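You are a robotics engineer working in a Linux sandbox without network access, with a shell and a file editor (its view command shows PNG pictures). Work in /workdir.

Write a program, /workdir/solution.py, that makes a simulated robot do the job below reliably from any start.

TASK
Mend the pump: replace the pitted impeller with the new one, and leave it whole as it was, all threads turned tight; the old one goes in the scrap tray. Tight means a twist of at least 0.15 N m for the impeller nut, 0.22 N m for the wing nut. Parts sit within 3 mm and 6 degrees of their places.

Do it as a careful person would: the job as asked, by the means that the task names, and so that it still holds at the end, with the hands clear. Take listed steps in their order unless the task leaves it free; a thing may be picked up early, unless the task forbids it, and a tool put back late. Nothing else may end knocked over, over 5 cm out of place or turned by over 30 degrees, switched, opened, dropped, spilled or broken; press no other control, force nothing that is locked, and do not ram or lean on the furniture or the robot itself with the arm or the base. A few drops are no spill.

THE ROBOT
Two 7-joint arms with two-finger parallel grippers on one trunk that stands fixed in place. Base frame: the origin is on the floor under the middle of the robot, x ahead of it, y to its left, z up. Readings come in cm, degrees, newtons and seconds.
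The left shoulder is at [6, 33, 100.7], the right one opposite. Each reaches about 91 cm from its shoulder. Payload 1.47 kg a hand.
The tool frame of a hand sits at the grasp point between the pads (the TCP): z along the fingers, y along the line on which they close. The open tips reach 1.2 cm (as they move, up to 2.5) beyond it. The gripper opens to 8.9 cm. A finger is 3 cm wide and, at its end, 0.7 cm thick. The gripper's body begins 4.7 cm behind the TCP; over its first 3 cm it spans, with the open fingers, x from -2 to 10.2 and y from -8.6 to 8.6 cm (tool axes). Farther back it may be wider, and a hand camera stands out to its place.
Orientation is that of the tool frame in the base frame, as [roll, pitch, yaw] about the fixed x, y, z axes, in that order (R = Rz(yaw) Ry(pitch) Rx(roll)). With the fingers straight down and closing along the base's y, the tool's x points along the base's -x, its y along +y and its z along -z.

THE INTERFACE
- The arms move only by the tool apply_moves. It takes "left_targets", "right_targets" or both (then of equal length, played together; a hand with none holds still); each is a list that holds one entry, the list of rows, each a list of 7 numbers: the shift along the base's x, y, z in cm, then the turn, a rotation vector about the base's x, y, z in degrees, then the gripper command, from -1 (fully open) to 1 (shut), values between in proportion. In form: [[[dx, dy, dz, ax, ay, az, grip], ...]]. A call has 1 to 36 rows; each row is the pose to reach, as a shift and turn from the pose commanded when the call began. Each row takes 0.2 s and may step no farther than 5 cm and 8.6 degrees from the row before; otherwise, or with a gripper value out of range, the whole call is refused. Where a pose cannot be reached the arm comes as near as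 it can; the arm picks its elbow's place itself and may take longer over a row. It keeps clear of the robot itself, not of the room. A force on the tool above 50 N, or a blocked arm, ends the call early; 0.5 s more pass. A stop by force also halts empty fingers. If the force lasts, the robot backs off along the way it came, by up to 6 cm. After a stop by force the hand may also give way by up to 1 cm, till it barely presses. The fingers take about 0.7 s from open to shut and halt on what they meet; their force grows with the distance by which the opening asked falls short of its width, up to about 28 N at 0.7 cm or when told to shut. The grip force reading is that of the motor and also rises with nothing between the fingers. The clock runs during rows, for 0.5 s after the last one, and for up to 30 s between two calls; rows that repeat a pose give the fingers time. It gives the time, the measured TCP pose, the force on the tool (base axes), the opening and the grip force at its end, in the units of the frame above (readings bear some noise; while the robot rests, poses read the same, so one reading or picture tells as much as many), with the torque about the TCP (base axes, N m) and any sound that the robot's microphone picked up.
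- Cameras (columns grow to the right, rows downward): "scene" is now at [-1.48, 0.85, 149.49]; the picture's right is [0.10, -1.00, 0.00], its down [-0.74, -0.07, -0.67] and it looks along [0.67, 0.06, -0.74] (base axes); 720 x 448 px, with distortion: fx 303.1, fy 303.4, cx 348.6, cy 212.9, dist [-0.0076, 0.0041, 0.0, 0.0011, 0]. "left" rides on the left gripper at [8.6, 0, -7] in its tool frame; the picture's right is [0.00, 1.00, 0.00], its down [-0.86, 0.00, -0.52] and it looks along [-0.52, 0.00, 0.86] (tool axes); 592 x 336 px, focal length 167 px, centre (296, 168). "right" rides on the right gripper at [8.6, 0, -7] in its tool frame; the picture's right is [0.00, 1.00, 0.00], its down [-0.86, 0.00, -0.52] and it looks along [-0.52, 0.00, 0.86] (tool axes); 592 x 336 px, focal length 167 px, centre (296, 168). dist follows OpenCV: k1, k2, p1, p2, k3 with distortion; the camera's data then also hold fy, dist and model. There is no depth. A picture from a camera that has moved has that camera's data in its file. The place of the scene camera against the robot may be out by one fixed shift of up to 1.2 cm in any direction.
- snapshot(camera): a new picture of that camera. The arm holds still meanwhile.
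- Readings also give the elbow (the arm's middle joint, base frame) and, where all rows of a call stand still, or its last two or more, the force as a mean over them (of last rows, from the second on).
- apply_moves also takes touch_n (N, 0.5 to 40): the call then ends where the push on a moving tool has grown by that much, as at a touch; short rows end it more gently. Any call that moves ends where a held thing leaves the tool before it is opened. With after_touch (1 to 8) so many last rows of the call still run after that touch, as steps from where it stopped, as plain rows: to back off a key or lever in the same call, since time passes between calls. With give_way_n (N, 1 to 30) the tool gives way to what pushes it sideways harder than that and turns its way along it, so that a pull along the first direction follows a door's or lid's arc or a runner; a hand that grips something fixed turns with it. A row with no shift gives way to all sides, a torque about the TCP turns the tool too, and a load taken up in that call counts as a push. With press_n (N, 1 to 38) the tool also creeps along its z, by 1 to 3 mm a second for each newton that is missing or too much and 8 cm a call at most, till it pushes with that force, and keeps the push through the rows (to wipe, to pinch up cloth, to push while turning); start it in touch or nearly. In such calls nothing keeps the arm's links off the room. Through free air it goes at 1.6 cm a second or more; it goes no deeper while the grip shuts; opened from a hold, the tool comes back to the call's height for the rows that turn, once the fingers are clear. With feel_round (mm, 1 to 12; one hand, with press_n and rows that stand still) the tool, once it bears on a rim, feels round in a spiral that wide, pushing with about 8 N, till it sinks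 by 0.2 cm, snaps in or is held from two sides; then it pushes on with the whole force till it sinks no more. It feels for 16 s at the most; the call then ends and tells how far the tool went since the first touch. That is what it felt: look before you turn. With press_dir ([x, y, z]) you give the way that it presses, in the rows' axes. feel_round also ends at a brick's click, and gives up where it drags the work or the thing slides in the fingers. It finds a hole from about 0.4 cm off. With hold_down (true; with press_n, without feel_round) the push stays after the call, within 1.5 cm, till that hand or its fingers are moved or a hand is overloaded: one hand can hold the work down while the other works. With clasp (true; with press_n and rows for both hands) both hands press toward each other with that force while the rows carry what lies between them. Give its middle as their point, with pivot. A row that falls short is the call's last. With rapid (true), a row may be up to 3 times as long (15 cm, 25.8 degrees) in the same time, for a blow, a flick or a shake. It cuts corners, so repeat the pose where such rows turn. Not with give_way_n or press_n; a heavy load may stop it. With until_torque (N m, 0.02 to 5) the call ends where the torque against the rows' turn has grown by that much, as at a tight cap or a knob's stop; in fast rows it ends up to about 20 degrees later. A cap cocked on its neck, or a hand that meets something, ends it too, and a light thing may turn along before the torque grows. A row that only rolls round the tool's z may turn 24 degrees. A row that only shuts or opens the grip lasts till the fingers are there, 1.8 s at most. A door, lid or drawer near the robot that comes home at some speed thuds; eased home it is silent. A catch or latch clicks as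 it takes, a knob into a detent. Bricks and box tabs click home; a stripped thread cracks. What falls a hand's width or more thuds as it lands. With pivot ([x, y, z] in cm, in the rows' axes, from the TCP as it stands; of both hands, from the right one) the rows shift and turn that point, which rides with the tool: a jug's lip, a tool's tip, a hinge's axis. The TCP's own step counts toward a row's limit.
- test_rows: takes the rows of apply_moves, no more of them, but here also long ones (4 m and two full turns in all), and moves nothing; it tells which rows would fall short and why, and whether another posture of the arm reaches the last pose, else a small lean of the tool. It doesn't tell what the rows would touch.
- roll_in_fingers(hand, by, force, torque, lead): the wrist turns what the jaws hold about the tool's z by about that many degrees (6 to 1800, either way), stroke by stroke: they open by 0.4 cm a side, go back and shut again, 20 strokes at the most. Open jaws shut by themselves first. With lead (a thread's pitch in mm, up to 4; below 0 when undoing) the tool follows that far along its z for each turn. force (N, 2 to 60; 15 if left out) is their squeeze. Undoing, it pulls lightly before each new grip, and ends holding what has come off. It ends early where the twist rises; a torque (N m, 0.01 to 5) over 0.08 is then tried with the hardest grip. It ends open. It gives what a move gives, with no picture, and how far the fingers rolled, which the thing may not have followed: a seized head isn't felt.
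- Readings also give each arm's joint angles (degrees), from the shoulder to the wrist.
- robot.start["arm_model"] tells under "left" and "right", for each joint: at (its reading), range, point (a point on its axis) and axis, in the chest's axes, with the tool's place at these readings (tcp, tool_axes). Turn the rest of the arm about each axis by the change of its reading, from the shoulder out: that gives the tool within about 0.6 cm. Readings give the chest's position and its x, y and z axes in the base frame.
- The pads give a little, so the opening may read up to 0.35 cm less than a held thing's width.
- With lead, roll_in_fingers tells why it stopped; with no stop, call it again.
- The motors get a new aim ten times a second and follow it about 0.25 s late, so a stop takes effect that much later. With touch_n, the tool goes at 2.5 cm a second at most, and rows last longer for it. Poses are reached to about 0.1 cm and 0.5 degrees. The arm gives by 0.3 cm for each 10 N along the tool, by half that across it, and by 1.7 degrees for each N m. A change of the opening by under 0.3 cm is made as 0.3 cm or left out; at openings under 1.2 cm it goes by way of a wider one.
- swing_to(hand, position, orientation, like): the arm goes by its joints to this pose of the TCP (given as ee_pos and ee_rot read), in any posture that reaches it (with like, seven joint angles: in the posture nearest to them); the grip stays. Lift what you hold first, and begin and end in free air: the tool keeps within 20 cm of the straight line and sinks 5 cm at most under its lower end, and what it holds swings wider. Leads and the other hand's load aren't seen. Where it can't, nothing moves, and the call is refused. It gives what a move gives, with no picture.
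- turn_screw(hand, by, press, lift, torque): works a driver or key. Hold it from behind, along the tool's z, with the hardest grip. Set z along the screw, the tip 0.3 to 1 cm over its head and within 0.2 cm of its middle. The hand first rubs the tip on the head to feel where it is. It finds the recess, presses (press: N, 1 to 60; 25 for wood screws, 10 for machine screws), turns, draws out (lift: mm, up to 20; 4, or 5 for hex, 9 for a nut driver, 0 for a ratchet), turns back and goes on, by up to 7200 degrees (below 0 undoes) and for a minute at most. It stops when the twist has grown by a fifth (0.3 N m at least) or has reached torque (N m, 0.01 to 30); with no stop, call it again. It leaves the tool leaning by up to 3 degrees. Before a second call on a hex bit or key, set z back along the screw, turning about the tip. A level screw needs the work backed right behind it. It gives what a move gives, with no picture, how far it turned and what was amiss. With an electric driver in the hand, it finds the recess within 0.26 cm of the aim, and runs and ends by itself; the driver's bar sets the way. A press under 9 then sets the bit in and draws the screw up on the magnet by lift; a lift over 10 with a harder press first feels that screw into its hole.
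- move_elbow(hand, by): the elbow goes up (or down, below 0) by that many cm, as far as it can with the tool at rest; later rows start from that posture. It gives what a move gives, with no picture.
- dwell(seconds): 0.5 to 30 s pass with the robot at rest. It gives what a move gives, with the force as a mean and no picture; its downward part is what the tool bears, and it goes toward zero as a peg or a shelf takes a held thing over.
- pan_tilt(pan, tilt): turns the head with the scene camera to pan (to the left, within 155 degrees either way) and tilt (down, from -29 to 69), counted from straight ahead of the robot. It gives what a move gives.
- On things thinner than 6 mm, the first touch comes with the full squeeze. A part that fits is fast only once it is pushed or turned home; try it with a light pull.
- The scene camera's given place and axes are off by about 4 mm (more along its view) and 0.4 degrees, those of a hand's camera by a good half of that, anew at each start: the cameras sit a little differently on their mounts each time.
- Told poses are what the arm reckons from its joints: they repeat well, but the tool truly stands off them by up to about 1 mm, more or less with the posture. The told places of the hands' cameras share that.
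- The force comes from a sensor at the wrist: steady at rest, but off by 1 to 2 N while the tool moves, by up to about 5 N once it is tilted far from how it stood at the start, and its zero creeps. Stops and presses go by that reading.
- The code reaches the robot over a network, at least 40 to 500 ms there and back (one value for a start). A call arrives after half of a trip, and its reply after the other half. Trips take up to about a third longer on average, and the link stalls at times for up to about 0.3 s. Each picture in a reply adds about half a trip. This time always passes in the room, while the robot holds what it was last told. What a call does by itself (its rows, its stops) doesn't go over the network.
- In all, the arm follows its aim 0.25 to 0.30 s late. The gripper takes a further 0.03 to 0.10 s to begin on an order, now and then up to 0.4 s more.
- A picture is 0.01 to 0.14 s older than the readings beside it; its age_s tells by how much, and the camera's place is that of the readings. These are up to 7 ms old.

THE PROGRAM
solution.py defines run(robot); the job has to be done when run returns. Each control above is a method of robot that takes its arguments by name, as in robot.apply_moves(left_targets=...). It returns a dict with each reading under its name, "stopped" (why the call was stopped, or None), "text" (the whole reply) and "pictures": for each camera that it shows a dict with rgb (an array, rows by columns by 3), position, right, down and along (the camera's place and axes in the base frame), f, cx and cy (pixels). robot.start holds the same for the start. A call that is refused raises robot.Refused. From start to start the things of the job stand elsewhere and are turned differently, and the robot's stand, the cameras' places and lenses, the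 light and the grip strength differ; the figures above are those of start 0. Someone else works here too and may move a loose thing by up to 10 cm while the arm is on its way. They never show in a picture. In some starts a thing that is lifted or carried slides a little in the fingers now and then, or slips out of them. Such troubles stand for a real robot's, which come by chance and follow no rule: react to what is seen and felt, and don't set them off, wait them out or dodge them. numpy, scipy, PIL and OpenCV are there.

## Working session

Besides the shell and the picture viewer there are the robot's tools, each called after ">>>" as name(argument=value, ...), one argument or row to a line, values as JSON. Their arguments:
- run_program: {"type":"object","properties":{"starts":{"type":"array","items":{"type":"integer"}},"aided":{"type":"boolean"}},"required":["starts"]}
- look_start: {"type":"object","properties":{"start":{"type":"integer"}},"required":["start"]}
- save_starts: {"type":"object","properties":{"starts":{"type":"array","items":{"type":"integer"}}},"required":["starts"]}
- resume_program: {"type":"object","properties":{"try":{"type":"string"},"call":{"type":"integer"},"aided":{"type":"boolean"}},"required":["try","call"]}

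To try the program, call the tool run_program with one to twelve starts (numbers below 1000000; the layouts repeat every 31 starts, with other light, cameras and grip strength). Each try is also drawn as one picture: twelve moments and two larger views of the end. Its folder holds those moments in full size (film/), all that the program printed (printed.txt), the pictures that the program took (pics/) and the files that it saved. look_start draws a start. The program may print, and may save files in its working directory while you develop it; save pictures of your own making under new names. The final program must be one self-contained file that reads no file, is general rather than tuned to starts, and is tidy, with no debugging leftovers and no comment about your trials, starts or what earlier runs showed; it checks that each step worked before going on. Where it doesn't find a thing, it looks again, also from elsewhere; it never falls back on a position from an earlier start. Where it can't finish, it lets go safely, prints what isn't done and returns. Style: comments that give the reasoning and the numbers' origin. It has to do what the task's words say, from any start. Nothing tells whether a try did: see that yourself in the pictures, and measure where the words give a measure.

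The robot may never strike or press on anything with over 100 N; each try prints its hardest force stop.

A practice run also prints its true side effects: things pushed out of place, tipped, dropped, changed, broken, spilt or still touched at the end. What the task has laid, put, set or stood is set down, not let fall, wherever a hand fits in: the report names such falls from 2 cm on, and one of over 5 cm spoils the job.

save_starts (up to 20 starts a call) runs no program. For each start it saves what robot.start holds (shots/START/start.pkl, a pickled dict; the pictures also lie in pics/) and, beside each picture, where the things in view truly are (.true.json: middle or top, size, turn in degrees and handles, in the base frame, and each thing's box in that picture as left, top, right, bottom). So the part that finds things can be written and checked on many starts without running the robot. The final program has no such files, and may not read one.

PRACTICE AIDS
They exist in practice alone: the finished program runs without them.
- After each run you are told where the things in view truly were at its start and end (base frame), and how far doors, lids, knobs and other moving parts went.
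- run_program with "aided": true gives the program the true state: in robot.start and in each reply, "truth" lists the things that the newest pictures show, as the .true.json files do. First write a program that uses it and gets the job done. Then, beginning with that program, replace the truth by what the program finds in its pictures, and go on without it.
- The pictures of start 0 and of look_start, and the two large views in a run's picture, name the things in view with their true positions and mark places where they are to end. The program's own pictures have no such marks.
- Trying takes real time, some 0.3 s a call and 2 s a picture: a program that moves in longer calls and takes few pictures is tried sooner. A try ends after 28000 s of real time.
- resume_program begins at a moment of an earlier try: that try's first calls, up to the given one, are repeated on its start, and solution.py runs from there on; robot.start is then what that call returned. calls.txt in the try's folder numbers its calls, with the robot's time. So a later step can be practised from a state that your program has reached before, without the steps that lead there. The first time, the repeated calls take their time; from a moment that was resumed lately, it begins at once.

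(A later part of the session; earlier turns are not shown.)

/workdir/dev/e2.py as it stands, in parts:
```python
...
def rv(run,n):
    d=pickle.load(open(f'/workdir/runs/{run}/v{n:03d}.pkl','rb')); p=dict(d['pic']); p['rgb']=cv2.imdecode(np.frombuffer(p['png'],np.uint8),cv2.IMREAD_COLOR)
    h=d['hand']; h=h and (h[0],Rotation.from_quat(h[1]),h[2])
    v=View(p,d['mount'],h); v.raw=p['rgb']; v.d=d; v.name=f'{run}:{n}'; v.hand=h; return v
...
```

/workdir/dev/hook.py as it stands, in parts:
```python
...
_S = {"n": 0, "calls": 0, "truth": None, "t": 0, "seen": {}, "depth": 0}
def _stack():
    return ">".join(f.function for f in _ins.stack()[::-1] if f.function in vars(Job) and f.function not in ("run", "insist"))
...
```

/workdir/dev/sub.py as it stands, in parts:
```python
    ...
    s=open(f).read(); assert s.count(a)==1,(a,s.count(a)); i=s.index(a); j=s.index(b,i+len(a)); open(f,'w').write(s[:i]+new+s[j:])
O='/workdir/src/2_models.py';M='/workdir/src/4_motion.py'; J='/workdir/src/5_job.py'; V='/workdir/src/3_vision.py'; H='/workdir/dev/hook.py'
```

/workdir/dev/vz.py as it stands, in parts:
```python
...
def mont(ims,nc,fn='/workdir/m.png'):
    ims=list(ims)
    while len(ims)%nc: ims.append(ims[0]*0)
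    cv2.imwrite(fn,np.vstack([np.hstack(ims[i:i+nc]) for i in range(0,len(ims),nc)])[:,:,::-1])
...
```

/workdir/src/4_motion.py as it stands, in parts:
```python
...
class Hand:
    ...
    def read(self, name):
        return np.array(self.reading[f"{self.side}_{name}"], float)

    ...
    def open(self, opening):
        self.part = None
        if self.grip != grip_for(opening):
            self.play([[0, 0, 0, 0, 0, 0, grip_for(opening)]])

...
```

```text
truly, at the end (base frame, cm): new impeller middle [74.5, -27.5, 75.3], turned 87.0 degrees; pump cover middle [59.5, -39.5, 75.8], turned -90.0 degrees; impeller nut middle [56.5, -20.0, 74.8], turned 135.0 degrees; wing nut middle [62.6, 4.0, 75.1], turned 82.0 degrees; wing nut middle [64.1, -24.5, 75.1], turned -98.0 degrees; pitted impeller middle [70.2, 18.4, 75.7], turned -90.0 degrees; scrap tray top [70.1, 18.6, 74.4], turned -84.0 degrees
peller [74.6, -27.6] foot 85.8 yaw 87.0 tilt 0
  #331 704 put_on>travel r n8 [-6.56 17.46  0.   15.  ]  -> [67.99, -10.03, 89.51] [-179.9, 0.0, -91.0] F[-0.2, -0.2, -2.3] Tz 0.02 w 2.11 g 26.7 q -25 102  
            T new impeller [68.0, -10.1] foot 85.8 yaw 102.0 tilt 0
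  #332 VIEW 68 put_on>measure_hold
      fit v68 NEW_IMPELLER from [  68.02  -10.08   85.83 -270.46] -> [  68.04  -10.08   85.9  -270.46] q 0.84 
      vanes v68 -> -258.7 1.15
Trouble in the step 'fit the new impeller': its vanes are not to be made out.
  #333 VIEW 69 withdraw>let_go>park>overview
      match v69 TRAY near [ 70.06  18.42  74.06 -82.5 ] r14 -> 0.68 [ 71.07  19.1   74.06 -82.5 ]
  #334 708 withdraw>let_go>park>set_down>travel r n8 [  6.48 -17.42   0.03 -15.  ]  -> [74.52, -27.53, 89.62] [-180.0, -0.1, -105.7] F[-0.3, -0.1, -2.1] Tz 0.0 w 2.11 g 26.9 q -27 102  
            T new impeller [74.5, -27.6] foot 85.9 yaw 87.0 tilt 0
  #335 709 withdraw>let_go>park>set_down r n3 [ 0.   0.  -7.3  0. ]  -> [74.54, -27.4, 82.35] [-180.0, -0.1, -105.7] F[-0.1, -0.1, -1.9] Tz 0.01 w 2.11 g 26.5 q -26 100  
            T new impeller [74.5, -27.5] foot 78.6 yaw 87.0 tilt 0
  #336 714 withdraw>let_go>park>set_down r n21 [ 0.   0.  -5.1  0. ] {'touch_n': 2.5} -> [74.57, -27.46, 77.74] [-180.0, -0.2, -105.7] F[-0.1, -0.3, -1.8] Tz 0.01 w 2.11 g 26.9 q -25 100 stopped in row 21 (right hand): the force on the tool changed by as much as was asked; the 
  #337 716 withdraw>let_go>park>set_down r n1 [0. 0. 0. 0.]  -> [74.58, -27.46, 77.76] [-180.0, -0.1, -105.7] F[-0.4, -0.4, -0.3] Tz 0.01 w 3.81 g 0.1 q -25 100  
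  #338 717 withdraw>let_go>park>set_down r n2 [ 0.  0.  5. -0.]  -> [74.48, -27.44, 82.7] [-180.0, -0.2, -105.7] F[-0.3, -0.2, -0.6] Tz 0.0 w 3.81 g 0.1 q -26 101  
  #339 VIEW 70 withdraw>let_go>park>set_down>resight
      match v70 NEW_IMPELLER near [  74.5   -27.5    74.06 -285.46] r4 -> 0.91 [  74.5   -27.63   74.06 -285.46]
      fit v70 NEW_IMPELLER from [  74.5   -27.63   74.06 -285.46] -> [  74.57  -27.53   74.06 -285.46] q 0.96 
  #340 719 withdraw>let_go>rise r n3 [ 0.    0.    6.85 -0.  ]  -> [74.51, -27.49, 89.6] [-180.0, -0.2, -105.7] F[0.2, -0.6, -0.1] Tz -0.01 w 3.81 g 0.1 q -26 102  
  #341 722 withdraw>rest r n15 [-34.48 -10.55  13.14 -13.  ]  -> [40.06, -37.99, 102.77] [-179.9, 0.2, -118.9] F[-0.4, -0.3, -0.3] Tz 0.01 w 3.81 g 0.1 q -30 126  
Not done: fit the new impeller; tighten the impeller nut; fit the cover; tighten a wing nut; tighten a wing nut.
END t 722.5

start 14: the program ran to its end; ended at 1041 s after 398 calls; force stops 0; side effects: none; picture: runs/018_start14/film.png
truly, at the start (base frame, cm): new impeller middle [60.8, -21.2, 75.3], turned 17.0 degrees; pump cover middle [68.0, -10.0, 83.2], turned -90.0 degrees; impeller nut middle [68.0, -10.0, 83.2], turned -90.0 degrees; wing nut middle [68.0, -3.2, 83.4], turned -90.0 degrees; wing nut middle [68.0, -16.8, 83.4], turned -90.0 degrees; scrap tray top [76.7, 12.1, 74.4], turned -117.0 degrees
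truly, at the end (base frame, cm): pump cover middle [68.1, -10.0, 83.2], turned -90.0 degrees; impeller nut middle [68.0, -10.0, 83.2], turned -72.0 degrees; wing nut middle [68.0, -3.2, 83.4], turned 126.0 degrees; wing nut middle [68.0, -16.8, 83.4], turned 117.0 degrees; pitted impeller middle [76.6, 12.0, 75.7], turned 12.0 degrees; scrap tray top [76.7, 12.1, 74.4], turned -117.0 degrees
      T wing nut [68.0, -3.2] foot 82.3 yaw 138.0 tilt 0
  #388 1024 screw_on>tighten r n2 [ 0.  0.  0. -4.]  -> [67.99, -3.22, 85.15] [179.9, -0.1, 120.7] F[1.3, -0.4, -0.3] Tz 0.12 w 1.56 g 27.9 q 22 -87  
  #389 1025 screw_on>tighten r n2 [ 0.  0.  0. -4.]  -> [67.99, -3.22, 85.17] [179.9, -0.1, 116.7] F[1.2, -0.6, -0.3] Tz 0.17 w 1.56 g 28.8 q 21 -83  
            T wing nut [68.0, -3.2] foot 82.3 yaw 136.0 tilt 0
  #390 1026 screw_on>tighten r n2 [ 0.  0.  0. -4.]  -> [67.99, -3.22, 85.17] [179.8, -0.1, 112.8] F[0.9, -0.6, -0.3] Tz 0.22 w 1.56 g 28.0 q 21 -80  
            T wing nut [68.0, -3.2] foot 82.3 yaw 133.0 tilt 0
  #391 1028 screw_on>tighten r n2 [ 0.  0.  0. -4.]  -> [67.99, -3.22, 85.17] [179.8, -0.1, 108.8] F[1.2, 0.0, -0.5] Tz 0.25 w 1.56 g 28.2 q 20 -76  
            T wing nut [68.0, -3.2] foot 82.3 yaw 129.0 tilt 0
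  #392 1029 screw_on>tighten r n2 [ 0.  0.  0. -4.]  -> [67.99, -3.22, 85.17] [179.8, -0.1, 105.0] F[1.0, 0.2, -0.7] Tz 0.37 w 1.56 g 28.3 q 19 -72  
            T wing nut [68.0, -3.2] foot 82.3 yaw 126.0 tilt 0
  #393 1031 screw_on>inspect r n1 [0. 0. 0. 0.]  -> [67.99, -3.22, 85.17] [179.8, -0.1, 104.3] F[1.1, -0.2, -0.8] Tz -0.01 w 4.56 g 0.0 q 19 -72  
  #394 1032 screw_on>inspect r n2 [ 0.   0.   3.5 -0. ]  -> [67.99, -3.23, 88.57] [-179.9, -0.3, 104.4] F[1.0, 0.0, -1.3] Tz 0.01 w 4.56 g 0.0 q 20 -72  
  #395 VIEW 53 screw_on>inspect
      match v53 WING_NUT near [ 68.03  -3.2   82.38 284.84] r0.1 -> 0.71 [ 68.03  -3.26  82.38 307.34]
      fit v53 WING_NUT from [ 68.03  -3.2   82.38 307.34] -> [ 68.03  -3.2   82.35 305.12] q 0.86 
      match v53 WING_NUT near [ 68.03  -3.2   82.78 284.84] r0.1 -> 0.66 [ 67.97  -3.07  82.78 307.34]
      fit v53 WING_NUT from [ 68.03  -3.2   82.78 307.34] -> [ 68.03  -3.2   82.42 305.1 ] q 0.85 
      match v53 WING_NUT near [ 68.03  -3.2   83.18 284.84] r0.1 -> 0.57 [ 68.09  -3.07  83.18 299.84]
      fit v53 WING_NUT from [ 68.03  -3.2   83.18 299.84] -> [ 68.03  -3.19  82.56 302.64] q 0.71 
  #396 1035 withdraw>let_go r n1 [0. 0. 0. 0.]  -> [67.96, -3.2, 88.64] [-179.9, -0.3, 104.4] F[1.3, -0.4, -0.9] Tz -0.01 w 4.56 g 0.3 q 20 -72  
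  #397 1036 withdraw>let_go>rise r n1 [ 0.    0.    0.92 -0.  ]  -> [67.98, -3.21, 89.52] [-179.9, -0.3, 104.4] F[0.7, -0.2, -1.1] Tz 0.0 w 4.56 g 0.1 q 20 -72  
  #398 1040 withdraw>rest r n18 [-27.97 -34.82  13.11 -34.06]  -> [40.0, -38.04, 102.67] [-179.9, -0.2, 70.5] F[1.1, 0.0, -1.2] Tz 0.0 w 4.56 g 0.1 q 4 -81  
The pump is mended.
END t 1040.5
```

```bash
cd /workdir; python3 - <<'E'
s=open('dev/hook.py').read()
s=s.replace("def _stack():",'''_print = print; _log = open("log.txt", "w")
def print(*a):
    _print(*a, file=_log, flush=True)
    if not str(a[0]).startswith(" "): _print(f"[#{_S['calls']}]", *a)
def _stack():''',1)
open('dev/hook.py','w').write(s)
E
for s in 2 3 4 5 7 8 9 10 11 12 13 14; do echo == $s; grep -E "Trouble" runs/018_start$s/printed.txt | uniq -c | cut -c1-200 | head -20; done; grep -B1 -A1 "left the" runs/018_*/printed.txt | cut -c1-260
```

```text
== 2
      1 Trouble in the step 'take off a wing nut': it slipped out of the fingers.
== 3
== 4
== 5
== 7
      1 Trouble in the step 'fit the new impeller': it is not down on its seat.
== 8
== 9
      1 Trouble in the step 'tighten a wing nut': it slipped out of the fingers.
      2 Trouble in the step 'tighten a wing nut': the hand found no way to it.
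      1 Trouble in the step 'tighten a wing nut': it slipped out of the fingers.
      2 Trouble in the step 'tighten a wing nut': the hand found no way to it.
== 10
      5 Trouble in the step 'tighten the impeller nut': it is not where it was.
      1 Trouble in the step 'tighten the impeller nut': the hand found no way to it.
== 11
      1 Trouble in the step 'take off a wing nut': it slipped out of the fingers.
      1 Trouble in the step 'tighten a wing nut': it slipped out of the fingers.
== 12
== 13
      4 Trouble in the step 'fit the new impeller': its vanes are not to be made out.
      1 Trouble in the step 'fit the new impeller': the hand found no way to it.
      1 Trouble in the step 'fit the new impeller': its vanes are not to be made out.
== 14
runs/018_start11/printed.txt-            T wing nut [68.0, 6.9] foot 84.7 yaw 85.0 tilt 0
runs/018_start11/printed.txt:  #107 321 take_off>lift_off>rise l n1 [ 0.    0.    2.07 -0.  ]  -> [68.01, 6.9, 89.45] [179.8, 0.2, 90.1] F[0.3, -0.7, -0.2] Tz 0.01 w 0.0 g 21.1 q -22 105 stopped in row 1 (left hand): the held thing left the tool; the commanded
runs/018_start11/printed.txt-            T wing nut [68.0, 6.8] foot 83.0 yaw 82.0 tilt 0
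--
runs/018_start11/printed.txt-  #312 771 screw_on>fetch>pick_up r n1 [0. 0. 0. 0.]  -> [65.59, -15.53, 76.7] [-179.9, 0.0, -83.4] F[-0.4, -0.2, -0.3] Tz -0.01 w 1.61 g 27.8 q -12 93  
runs/018_start11/printed.txt:  #313 773 screw_on>fetch>pick_up>rise r n5 [ 0.    0.   12.73  0.  ]  -> [65.59, -15.53, 89.55] [-179.8, 0.1, -83.4] F[-0.7, 0.2, 0.4] Tz -0.02 w 0.0 g 20.4 q -14 95 stopped in row 5 (right hand): the held thing left the tool; the
runs/018_start11/printed.txt-            T wing nut [64.7, -16.0] foot 74.0 yaw -71.0 tilt 0
--
runs/018_start2/printed.txt-            T wing nut [68.0, 6.9] foot 84.6 yaw 90.0 tilt 0
runs/018_start2/printed.txt:  #111 304 take_off>lift_off>rise l n1 [ 0.    0.    2.08 -0.  ]  -> [67.96, 6.76, 89.5] [179.9, 0.0, 89.8] F[0.5, -0.3, 0.1] Tz -0.01 w 0.0 g 21.4 q -30 102 stopped in row 1 (left hand): the held thing left the tool; the commanded 
runs/018_start2/printed.txt-            T wing nut [68.0, 6.8] foot 83.0 yaw 89.0 tilt 0
--
runs/018_start9/printed.txt-            T wing nut [62.5, -14.1] foot 74.0 yaw -97.0 tilt 0
runs/018_start9/printed.txt:  #318 712 screw_on>fetch>pick_up>rise r n5 [ 0.    0.   12.73  0.  ]  -> [62.51, -14.12, 89.6] [-179.8, -0.1, -97.7] F[-0.4, 0.2, -0.7] Tz 0.0 w 0.0 g 22.8 q -10 113 stopped in row 5 (right hand): the held thing left the tool; the 
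runs/018_start9/printed.txt-            T wing nut [62.4, -13.5] foot 73.6 yaw -115.0 tilt 26
--
runs/018_start9/printed.txt-  #376 796 screw_on>fetch>pick_up r n1 [0. 0. 0. 0.]  -> [58.69, -14.34, 77.24] [-179.9, -20.0, 21.8] F[-0.8, 0.2, -0.4] Tz -0.04 w 1.44 g 27.7 q 8 6  
runs/018_start9/printed.txt:  #377 798 screw_on>fetch>pick_up>rise r n5 [ 0.    0.   12.37  0.  ]  -> [58.76, -14.29, 88.74] [-179.9, -20.1, 21.7] F[-1.0, 0.6, 0.0] Tz -0.06 w 0.0 g 22.5 q 14 0 stopped in row 5 (right hand): the held thing left the tool; the c
runs/018_start9/printed.txt-            T wing nut [59.8, -14.1] foot 74.0 yaw -148.0 tilt 0
```

```bash
cd /workdir; cat > dev/lg.sh <<'E'
#!/bin/bash
# lg.sh run from to : log lines between calls
f=/workdir/runs/$1/log.txt; [ -f $f ] || f=/workdir/runs/$1/printed.txt
awk -v a=$2 -v b=$3 '/^  #[0-9]+ /{n=substr($1,2)+0} n>=a && n<=b' $f | sed -E 's/stopped in row ([0-9]+) \([a-z ]+\): (.{28}).*/STOP\1 \2/; s/ Tz [-0-9.]+ w/ w/; s/ q -?[0-9]+ -?[0-9]+//; s/ +/ /g' | cut -c1-${4:-200}
E
chmod +x dev/lg.sh; dev/lg.sh 018_start9 318 345; echo; grep -n "Trouble" runs/018_start10/printed.txt | head -1; grep -E "NUT near|  NUT|v.. NUT|impeller nut \[5|Trouble" runs/018_start10/printed.txt | head -32 | cut -c1-170
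```

```text
 #318 712 screw_on>fetch>pick_up>rise r n5 [ 0. 0. 12.73 0. ] -> [62.51, -14.12, 89.6] [-179.8, -0.1, -97.7] F[-0.4, 0.2, -0.7] w 0.0 g 22.8 STOP5 the held thing left the tool
 T wing nut [62.4, -13.5] foot 73.6 yaw -115.0 tilt 26
Trouble in the step 'tighten a wing nut': it slipped out of the fingers.
 #319 714 let_go r n1 [0. 0. 0. 0.] -> [62.51, -14.12, 89.61] [-179.8, -0.1, -97.7] F[-0.4, 0.0, -0.5] w 3.41 g 0.0 
 T wing nut [61.5, -13.7] foot 74.0 yaw -158.0 tilt 0
 #320 715 search>travel r n1 [ 0. 0. -0.03 0. ] -> [62.51, -14.12, 89.61] [-179.8, -0.1, -97.7] F[-0.4, 0.2, -0.5] w 3.41 g 0.0 
 #321 716 search r n1 [0. 0. 0. 0.] -> [62.51, -14.12, 89.61] [-179.8, -0.1, -97.7] F[-0.5, 0.2, -0.5] w 8.88 g 0.0 
 #322 VIEW 46 search
 match v46 WING_NUT near [ 62.54 -14.1 74.08 2242.19] r13 -> 0.76 [ 61.57 -13.69 74.08 2182.19]
 fit v46 WING_NUT from [ 61.57 -13.69 74.08 2182.19] -> [ 61.54 -13.71 74.08 2182.52] q 0.67 
 #323 723 screw_on>fetch>pick_up>travel r n24 [ -1.96 -0.01 -0.04 117.98] -> [60.58, -14.11, 89.57] [-179.8, -24.9, 22.2] F[-0.7, 0.1, -0.7] w 8.88 g 0.0 
 #324 724 screw_on>fetch>pick_up r n1 [0. 0. 0. 0.] -> [60.58, -14.11, 89.56] [-179.8, -24.9, 22.2] F[-0.8, 0.1, -0.8] w 4.64 g 0.0 
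 #325 VIEW 47 screw_on>fetch>pick_up>resight
 match v47 WING_NUT near [ 61.54 -13.71 74.08 2182.52] r13 -> 0.80 [ 61.62 -13.63 74.08 2182.52]
 fit v47 WING_NUT from [ 61.62 -13.63 74.08 2182.52] -> [ 61.54 -13.62 74.08 2181.59] q 0.69 
 #326 726 screw_on>fetch>pick_up r n4 [-0.04 0.07 -7.82 -0.93] -> [60.5, -14.09, 81.73] [-179.8, -24.8, 21.7] F[-0.8, 0.4, -0.2] w 4.64 g 0.0 
 #327 VIEW 48 screw_on>fetch>pick_up>resight
 match v48 WING_NUT near [ 61.54 -13.62 74.08 2181.59] r13 -> 0.87 [ 61.46 -13.7 74.08 2181.59]
 fit v48 WING_NUT from [ 61.46 -13.7 74.08 2181.59] -> [ 61.46 -13.69 74.08 2181.81] q 0.90 
 #328 728 screw_on>fetch>pick_up r n1 [-0.05 -0.03 0. 0.22] -> [60.51, -14.08, 81.73] [-179.8, -24.8, 21.7] F[-0.6, 0.4, -0.3] w 4.64 g 0.1 
 #329 731 screw_on>fetch>pick_up r n10 [ 0. 0. -4.5 0. ] {'touch_n': 6} -> [60.46, -14.11, 77.2] [-179.8, -24.8, 21.7] F[-0.8, 0.1, -0.3] w 4.64 g 0.0 
 #330 VIEW 49 screw_on>fetch>pick_up>resight
 match v49 WING_NUT near [ 61.46 -13.69 74.08 2181.81] r3 -> 0.90 [ 61.39 -13.75 74.08 2181.81]
 fit v49 WING_NUT from [ 61.39 -13.75 74.08 2181.81] -> [ 61.47 -13.67 74.08 2181.85] q 0.87 
 #331 732 screw_on>fetch>pick_up r n1 [-0.02 0.02 -0.01 0.04] -> [60.47, -14.1, 77.24] [-179.8, -24.8, 21.7] F[-1.0, 0.1, -0.1] w 4.64 g 0.0 
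 #332 734 screw_on>fetch>pick_up r n1 [0. 0. 0. 0.] -> [60.47, -14.1, 77.23] [-179.8, -24.8, 21.7] F[-1.0, -0.2, -0.3] w 1.4 g 28.2 
 T wing nut [61.5, -13.7] foot 74.0 yaw -158.0 tilt 0
 #333 736 screw_on>fetch>pick_up>rise r n5 [ 0. 0. 12.33 0. ] -> [60.43, -14.06, 89.57] [-179.8, -24.8, 21.7] F[-0.6, 0.5, -0.6] w 1.4 g 28.3 
 T wing nut [61.4, -13.6] foot 86.3 yaw -158.0 tilt 0
 #334 VIEW 50 screw_on>fetch>park>overview
 match v50 TRAY near [71.67 27.21 74.08 52.5 ] r14 -> 0.71 [71.67 27.21 74.08 60. ]
 #335 737 screw_on>fetch>park>set_down>travel r n1 [-0.47 -0.33 0. 0. ] -> [59.95, -14.35, 89.52] [-179.8, -24.8, 21.7] F[-0.8, 0.1, -0.3] w 1.4 g 27.7 
 T wing nut [60.9, -13.9] foot 86.3 yaw -158.0 tilt 0
 #336 739 screw_on>fetch>park>set_down r n4 [ 0. 0. -7.83 0. ] -> [59.94, -14.39, 81.66] [-179.9, -25.0, 21.7] F[-0.6, 0.7, -0.3] w 1.4 g 27.9 
 T wing nut [61.0, -14.0] foot 78.4 yaw -158.0 tilt 0
 #337 744 screw_on>fetch>park>set_down r n21 [ 0. 0. -5.1 0. ] {'touch_n': 2.5} -> [60.02, -14.39, 77.21] [-179.9, -25.0, 21.7] F[-0.6, 0.5, -0.4] w 1.4 g 27.9 STOP21 the force on the tool change
 T wing nut [61.0, -14.0] foot 74.0 yaw -158.0 tilt 0
 #338 745 screw_on>fetch>park>set_down r n1 [0. 0. 0. 0.] -> [60.02, -14.39, 77.21] [-179.9, -25.0, 21.7] F[-0.7, 0.4, -0.5] w 4.6 g 0.0 
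 T wing nut [61.0, -14.0] foot 74.0 yaw -158.0 tilt 0
 #339 746 screw_on>fetch>park>set_down r n2 [0. 0. 5. 0.] -> [59.96, -14.49, 82.15] [-179.9, -25.0, 21.6] F[-0.7, -0.1, 0.0] w 4.6 g 0.1 
 #340 VIEW 51 screw_on>fetch>park>set_down>resight
 match v51 WING_NUT near [ 61. -14. 74.08 2181.85] r4 -> 0.88 [ 61. -14. 74.08 2181.85]
 fit v51 WING_NUT from [ 61. -14. 74.08 2181.85] -> [ 61.01 -13.96 74.08 2182.19] q 0.85 
Trouble in the step 'tighten a wing nut': the hand found no way to it.
 #341 748 let_go>rise r n3 [0. 0. 7.29 0. ] -> [59.93, -14.33, 89.46] [-179.9, -25.0, 21.7] F[-0.8, 0.1, -0.9] w 4.6 g 0.0 
 #342 750 search>travel r n5 [0. 0. 0. 0.] -> [59.98, -14.42, 89.54] [-179.9, -0.3, 21.7] F[-0.8, 0.3, 0.0] w 4.6 g 0.1 
 #343 752 search r n1 [0. 0. 0. 0.] -> [59.99, -14.43, 89.54] [-179.8, 0.2, 21.7] F[-0.4, 0.3, -0.7] w 8.88 g 0.1 
 #344 VIEW 52 search
 match v52 WING_NUT near [ 60. -14.42 74.08 2182.19] r13 -> 0.83 [ 61.06 -13.93 74.08 2182.19]
 fit v52 WING_NUT from [ 61.06 -13.93 74.08 2182.19] -> [ 61.05 -13.92 74.08 2180.7 ] q 0.84 
 #345 754 screw_on>fetch>pick_up>travel r n5 [ 0.07 0.13 0.05 -1.13] -> [60.05, -14.34, 89.57] [179.9, -24.9, 20.7] F[-0.8, 0.7, -0.4] w 8.88 g 0.1 

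416:Trouble in the step 'tighten the impeller nut': it is not where it was.
      match v7 WING_NUT near [67.9   3.15 82.37 89.81] r0.1 -> 0.44 [67.9   3.09 82.37 89.81]
      match v7 WING_NUT near [67.9   3.15 82.77 89.81] r0.1 -> 0.40 [67.9   3.02 82.77 89.81]
      match v7 WING_NUT near [67.9   3.15 83.17 89.81] r0.1 -> 0.32 [67.9   3.02 83.17 89.81]
      match v9 WING_NUT near [  61.     -3.5    74.07 2234.86] r4 -> 0.85 [  61.06   -3.56   74.07 2227.36]
      match v10 WING_NUT near [67.95 16.75 82.37 89.81] r0.1 -> 0.55 [67.95 16.87 82.37 89.81]
      match v10 WING_NUT near [67.95 16.75 82.77 89.81] r0.1 -> 0.52 [67.89 16.62 82.77 89.81]
      match v10 WING_NUT near [67.95 16.75 83.17 89.81] r0.1 -> 0.46 [67.95 16.62 83.17 89.81]
      match v12 WING_NUT near [  53.5     5.5    74.07 2205.48] r4 -> 0.90 [  53.63    5.56   74.07 2197.98]
      match v18 NUT near [67.93  9.95 82.47 89.81] r0.1 -> 0.57 [67.99 10.07 82.47 89.81]
      fit v18 NUT from [67.93  9.95 82.47 89.81] -> [67.93  9.95 82.5  89.81] q 0.83 
      match v18 NUT near [67.93  9.95 82.87 89.81] r0.1 -> 0.62 [67.81  9.89 82.87 89.81]
      fit v18 NUT from [67.93  9.95 82.87 89.81] -> [67.92  9.95 82.54 89.81] q 0.77 
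      match v18 NUT near [67.93  9.95 83.27 89.81] r0.1 -> 0.48 [67.81  9.89 83.27 89.81]
      fit v18 NUT from [67.93  9.95 83.27 89.81] -> [67.92  9.95 82.59 89.81] q 0.76 
            T impeller nut [52.0, -3.5] foot 86.7 yaw 46.0 tilt 0
            T impeller nut [52.0, -3.4] foot 78.4 yaw 46.0 tilt 0
            T impeller nut [52.1, -3.5] foot 74.0 yaw 46.0 tilt 0
      match v20 NUT near [  52.     -3.5    74.07 2024.81] r4 -> 0.76 [  52.     -3.5    74.07 2024.81]
      fit v20 NUT from [  52.     -3.5    74.07 2024.81] -> [  52.02   -3.52   74.07 2024.81] q 0.94 
      match v34 NUT near [  52.02   -3.52   74.07 2024.81] r13 -> 0.49 [  52.1    -3.52   74.07 2024.81]
      fit v34 NUT from [  52.1    -3.52   74.07 2024.81] -> [  51.96   -3.47   74.07 2024.81] q 1.00 
      match v35 NUT near [  51.96   -3.47   74.07 2024.81] r13 -> 0.76 [  48.14   -5.34   74.07 2024.81]
      fit v35 NUT from [  48.14   -5.34   74.07 2024.81] -> [  48.13   -5.19   74.07 2024.81] q 0.50 
      match v36 NUT near [  48.13   -5.19   74.07 2024.81] r13 -> 0.57 [  37.73   -4.13   74.07 2024.81]
      fit v36 NUT from [  37.73   -4.13   74.07 2024.81] -> [  37.73   -4.13   74.07 2024.81] q 0.00 
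Trouble in the step 'tighten the impeller nut': it is not where it was.
      match v37 NUT near [  48.18   -5.19   74.07 2024.81] r13 -> 0.54 [  52.08   -3.32   74.07 2024.81]
      fit v37 NUT from [  52.08   -3.32   74.07 2024.81] -> [  51.99   -3.47   74.07 2024.81] q 1.00 
      match v38 NUT near [  51.99   -3.47   74.07 2024.81] r13 -> 0.51 [  52.08   -3.39   74.07 2024.81]
      fit v38 NUT from [  52.08   -3.39   74.07 2024.81] -> [  51.95   -3.44   74.07 2024.81] q 1.00 
      match v39 NUT near [  51.95   -3.44   74.07 2024.81] r13 -> 0.75 [  48.13   -5.39   74.07 2024.81]
      fit v39 NUT from [  48.13   -5.39   74.07 2024.81] -> [  48.11   -5.22   74.07 2024.81] q 0.48 
```

```bash
cd /workdir; grep -h "vanes v" runs/018_*/printed.txt runs/017_*/printed.txt | awk '{print $NF}' | tr '\n' ' '; echo; grep -B28 -A22 "not down on" runs/018_start7/printed.txt | sed -E 's/stopped in row ([0-9]+) \([a-z ]+\): (.{28}).*/STOP\1 \2/; s/ Tz [-0-9.]+ w/ w/; s/ q -?[0-9]+ -?[0-9]+//; s/ +/ /g' | cut -c1-200
```

```text
4.85 3.28 4.97 3.08 4.77 1.80 4.76 1.09 1.07 1.11 1.12 1.15 4.97 1.96 4.27 2.65 5.20 3.65 5.39 3.55 4.82 2.47 5.28 3.57 3.85 4.83 3.50 4.79 2.36 4.86 3.52 4.96 3.28 4.44 1.33 
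 #202 464 put_on>offer l n3 [ 0.04 0.09 -1.86 15.06] -> [67.96, -0.05, 87.67] [179.9, 0.1, -58.4] F[0.3, 0.2, -1.7] w 2.21 g 28.2 
 T new impeller [68.0, -0.1] foot 83.9 yaw 29.0 tilt 0
 #203 467 put_on l n18 [ 0. 0. -4.45 0. ] {'touch_n': 6} -> [68.02, -0.02, 85.62] [179.8, 0.1, -58.4] F[-0.1, 0.3, -1.8] w 2.21 g 27.4 STOP12 the force on the tool change
 T new impeller [68.0, -0.1] foot 81.7 yaw 29.0 tilt 1
 #204 471 put_on l n3 [0. 0. 0. 0.] {'press_n': 8, 'feel_round': 4} -> [67.92, 0.05, 83.61] [-179.7, -0.6, -58.3] F[-0.2, 0.3, 0.7] w 2.21 g 27.9 STOP3 it sank and bears again, or 
 T new impeller [68.0, 0.0] foot 79.8 yaw 29.0 tilt 1
 #205 472 put_on l n1 [0. 0. 0. 0.] -> [67.95, 0.04, 83.62] [-180.0, 0.0, -58.3] F[0.3, -0.1, -0.2] w 2.21 g 27.7 
 #206 473 put_on l n2 [ 0. 0. -0.41 0. ] {'touch_n': 6} -> [67.97, 0.03, 83.62] [-180.0, 0.1, -58.3] F[0.0, 0.3, 0.4] w 2.21 g 28.5 STOP2 the force on the tool change
 #207 474 put_on>inspect l n1 [0. 0. 0. 0.] -> [67.97, 0.04, 83.62] [-180.0, 0.1, -58.3] F[-0.1, 0.3, -0.1] w 3.79 g 0.1 
 T new impeller [68.0, 0.0] foot 79.8 yaw 29.0 tilt 0
 #208 475 put_on>inspect l n2 [ 0. 0. 3.5 -0. ] -> [67.94, 0.05, 87.1] [-180.0, 0.0, -58.3] F[-0.3, 0.6, 0.1] w 3.84 g 0.0 
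 #209 VIEW 32 put_on>inspect
 match v32 NEW_IMPELLER near [67.99 0.08 79.87 89.48] r0.1 -> 0.77 [67.99 0.21 79.87 89.48]
 fit v32 NEW_IMPELLER from [67.99 0.08 79.87 89.48] -> [67.99 0.08 79.96 89.48] q 0.75 
 match v32 NEW_IMPELLER near [67.99 0.08 80.27 89.48] r0.1 -> 0.88 [67.99 0.08 80.27 89.48]
 fit v32 NEW_IMPELLER from [67.99 0.08 80.27 89.48] -> [67.99 0.08 80. 89.48] q 0.69 
 match v32 NEW_IMPELLER near [67.99 0.08 80.67 89.48] r0.1 -> 0.91 [68.11 -0.04 80.67 89.48]
 fit v32 NEW_IMPELLER from [67.99 0.08 80.67 89.48] -> [68. 0.08 80.02 89.48] q 0.69 
 match v32 NEW_IMPELLER near [67.99 0.08 81.07 89.48] r0.1 -> 0.85 [68.11 -0.04 81.07 89.48]
 fit v32 NEW_IMPELLER from [67.99 0.08 81.07 89.48] -> [68. 0.08 80.05 89.48] q 0.67 
 match v32 NEW_IMPELLER near [67.99 0.08 81.47 89.48] r0.1 -> 0.76 [68.11 -0.04 81.47 89.48]
 fit v32 NEW_IMPELLER from [67.99 0.08 81.47 89.48] -> [67.99 0.08 80.13 89.48] q 0.75 
 match v32 NEW_IMPELLER near [67.99 0.08 81.87 89.48] r0.1 -> 0.67 [68.11 -0.04 81.87 89.48]
 fit v32 NEW_IMPELLER from [67.99 0.08 81.87 89.48] -> [67.99 0.08 80.39 89.48] q 0.82 
 match v32 NEW_IMPELLER near [67.99 0.08 82.27 89.48] r0.1 -> 0.58 [68.11 -0.04 82.27 89.48]
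 fit v32 NEW_IMPELLER from [67.99 0.08 82.27 89.48] -> [67.98 0.09 82.51 89.48] q 0.09 
 match v32 NEW_IMPELLER near [67.99 0.08 82.67 89.48] r0.1 -> 0.49 [68.11 -0.04 82.67 89.48]
 fit v32 NEW_IMPELLER from [67.99 0.08 82.67 89.48] -> [67.98 0.08 82.64 89.48] q 0.09 
Trouble in the step 'fit the new impeller': it is not down on its seat.
 #210 477 let_go l n1 [0. 0. 0. 0.] -> [67.94, 0.07, 87.1] [-180.0, 0.1, -58.3] F[0.0, 0.3, 0.1] w 3.79 g 0.1 
 #211 477 let_go>rise l n1 [0. 0. 2.45 0. ] -> [67.92, -0.02, 89.27] [179.9, 0.2, -58.4] F[-0.2, 0.3, -0.7] w 3.79 g 0.0 
 #212 478 search>travel l n1 [0. 0. 0. 0.] -> [67.96, 0.04, 89.5] [180.0, 0.1, -58.3] F[-0.2, 0.4, 0.2] w 3.79 g 0.0 
 #213 480 search l n1 [0. 0. 0. 0.] -> [67.96, 0.04, 89.5] [180.0, 0.1, -58.3] F[-0.3, 0.2, 0.5] w 8.88 g 0.1 
 #214 VIEW 33 search
 match v33 NEW_IMPELLER near [67.99 0.08 79.87 89.48] r0.1 -> 0.77 [67.99 0.21 79.87 89.48]
 fit v33 NEW_IMPELLER from [67.99 0.08 79.87 89.48] -> [67.99 0.09 79.96 89.48] q 0.87 
 match v33 NEW_IMPELLER near [67.99 0.08 80.27 89.48] r0.1 -> 0.87 [67.99 0.08 80.27 89.48]
 fit v33 NEW_IMPELLER from [67.99 0.08 80.27 89.48] -> [67.99 0.08 79.99 89.48] q 0.85 
 match v33 NEW_IMPELLER near [67.99 0.08 80.67 89.48] r0.1 -> 0.92 [68.11 -0.04 80.67 89.48]
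 fit v33 NEW_IMPELLER from [67.99 0.08 80.67 89.48] -> [67.99 0.08 80.02 89.48] q 0.85 
 match v33 NEW_IMPELLER near [67.99 0.08 81.07 89.48] r0.1 -> 0.85 [68.11 -0.04 81.07 89.48]
 fit v33 NEW_IMPELLER from [67.99 0.08 81.07 89.48] -> [68. 0.08 80.07 89.48] q 0.88 
 match v33 NEW_IMPELLER near [67.99 0.08 81.47 89.48] r0.1 -> 0.76 [68.11 -0.04 81.47 89.48]
 fit v33 NEW_IMPELLER from [67.99 0.08 81.47 89.48] -> [68. 0.07 80.14 89.48] q 0.87 
 match v33 NEW_IMPELLER near [67.99 0.08 81.87 89.48] r0.1 -> 0.68 [68.11 -0.04 81.87 89.48]
 fit v33 NEW_IMPELLER from [67.99 0.08 81.87 89.48] -> [68. 0.07 80.23 89.48] q 0.72 
 match v33 NEW_IMPELLER near [67.99 0.08 82.27 89.48] r0.1 -> 0.59 [68.11 -0.04 82.27 89.48]
 fit v33 NEW_IMPELLER from [67.99 0.08 82.27 89.48] -> [68. 0.07 80.57 89.48] q 0.78 
 match v33 NEW_IMPELLER near [67.99 0.08 82.67 89.48] r0.1 -> 0.51 [68.11 -0.04 82.67 89.48]
 fit v33 NEW_IMPELLER from [67.99 0.08 82.67 89.48] -> [67.98 0.09 83.11 89.48] q 0.09 
 #215 481 put_on>lift_off>grasp_on_pump>travel l n1 [-0.01 -0. 0.04 -0.01] -> [67.96, 0.02, 89.62] [180.0, 0.1, -58.3] F[-0.1, 0.2, 0.1] w 8.88 g 0.0 
```

```bash
cd /workdir; python3 - <<'E'
exec(open('/workdir/dev/e2.py').read())
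def big(v,k=1.5): return (255*(cv2.resize(v.raw,None,fx=k,fy=k,interpolation=cv2.INTER_CUBIC)/255.)**0.8).astype(np.uint8)
mont([big(rv('017_start0',25)),big(rv('017_start0',28)),big(rv('018_start13',68)),big(rv('018_start10',35))],2)
E
```

```text
(no output)
```

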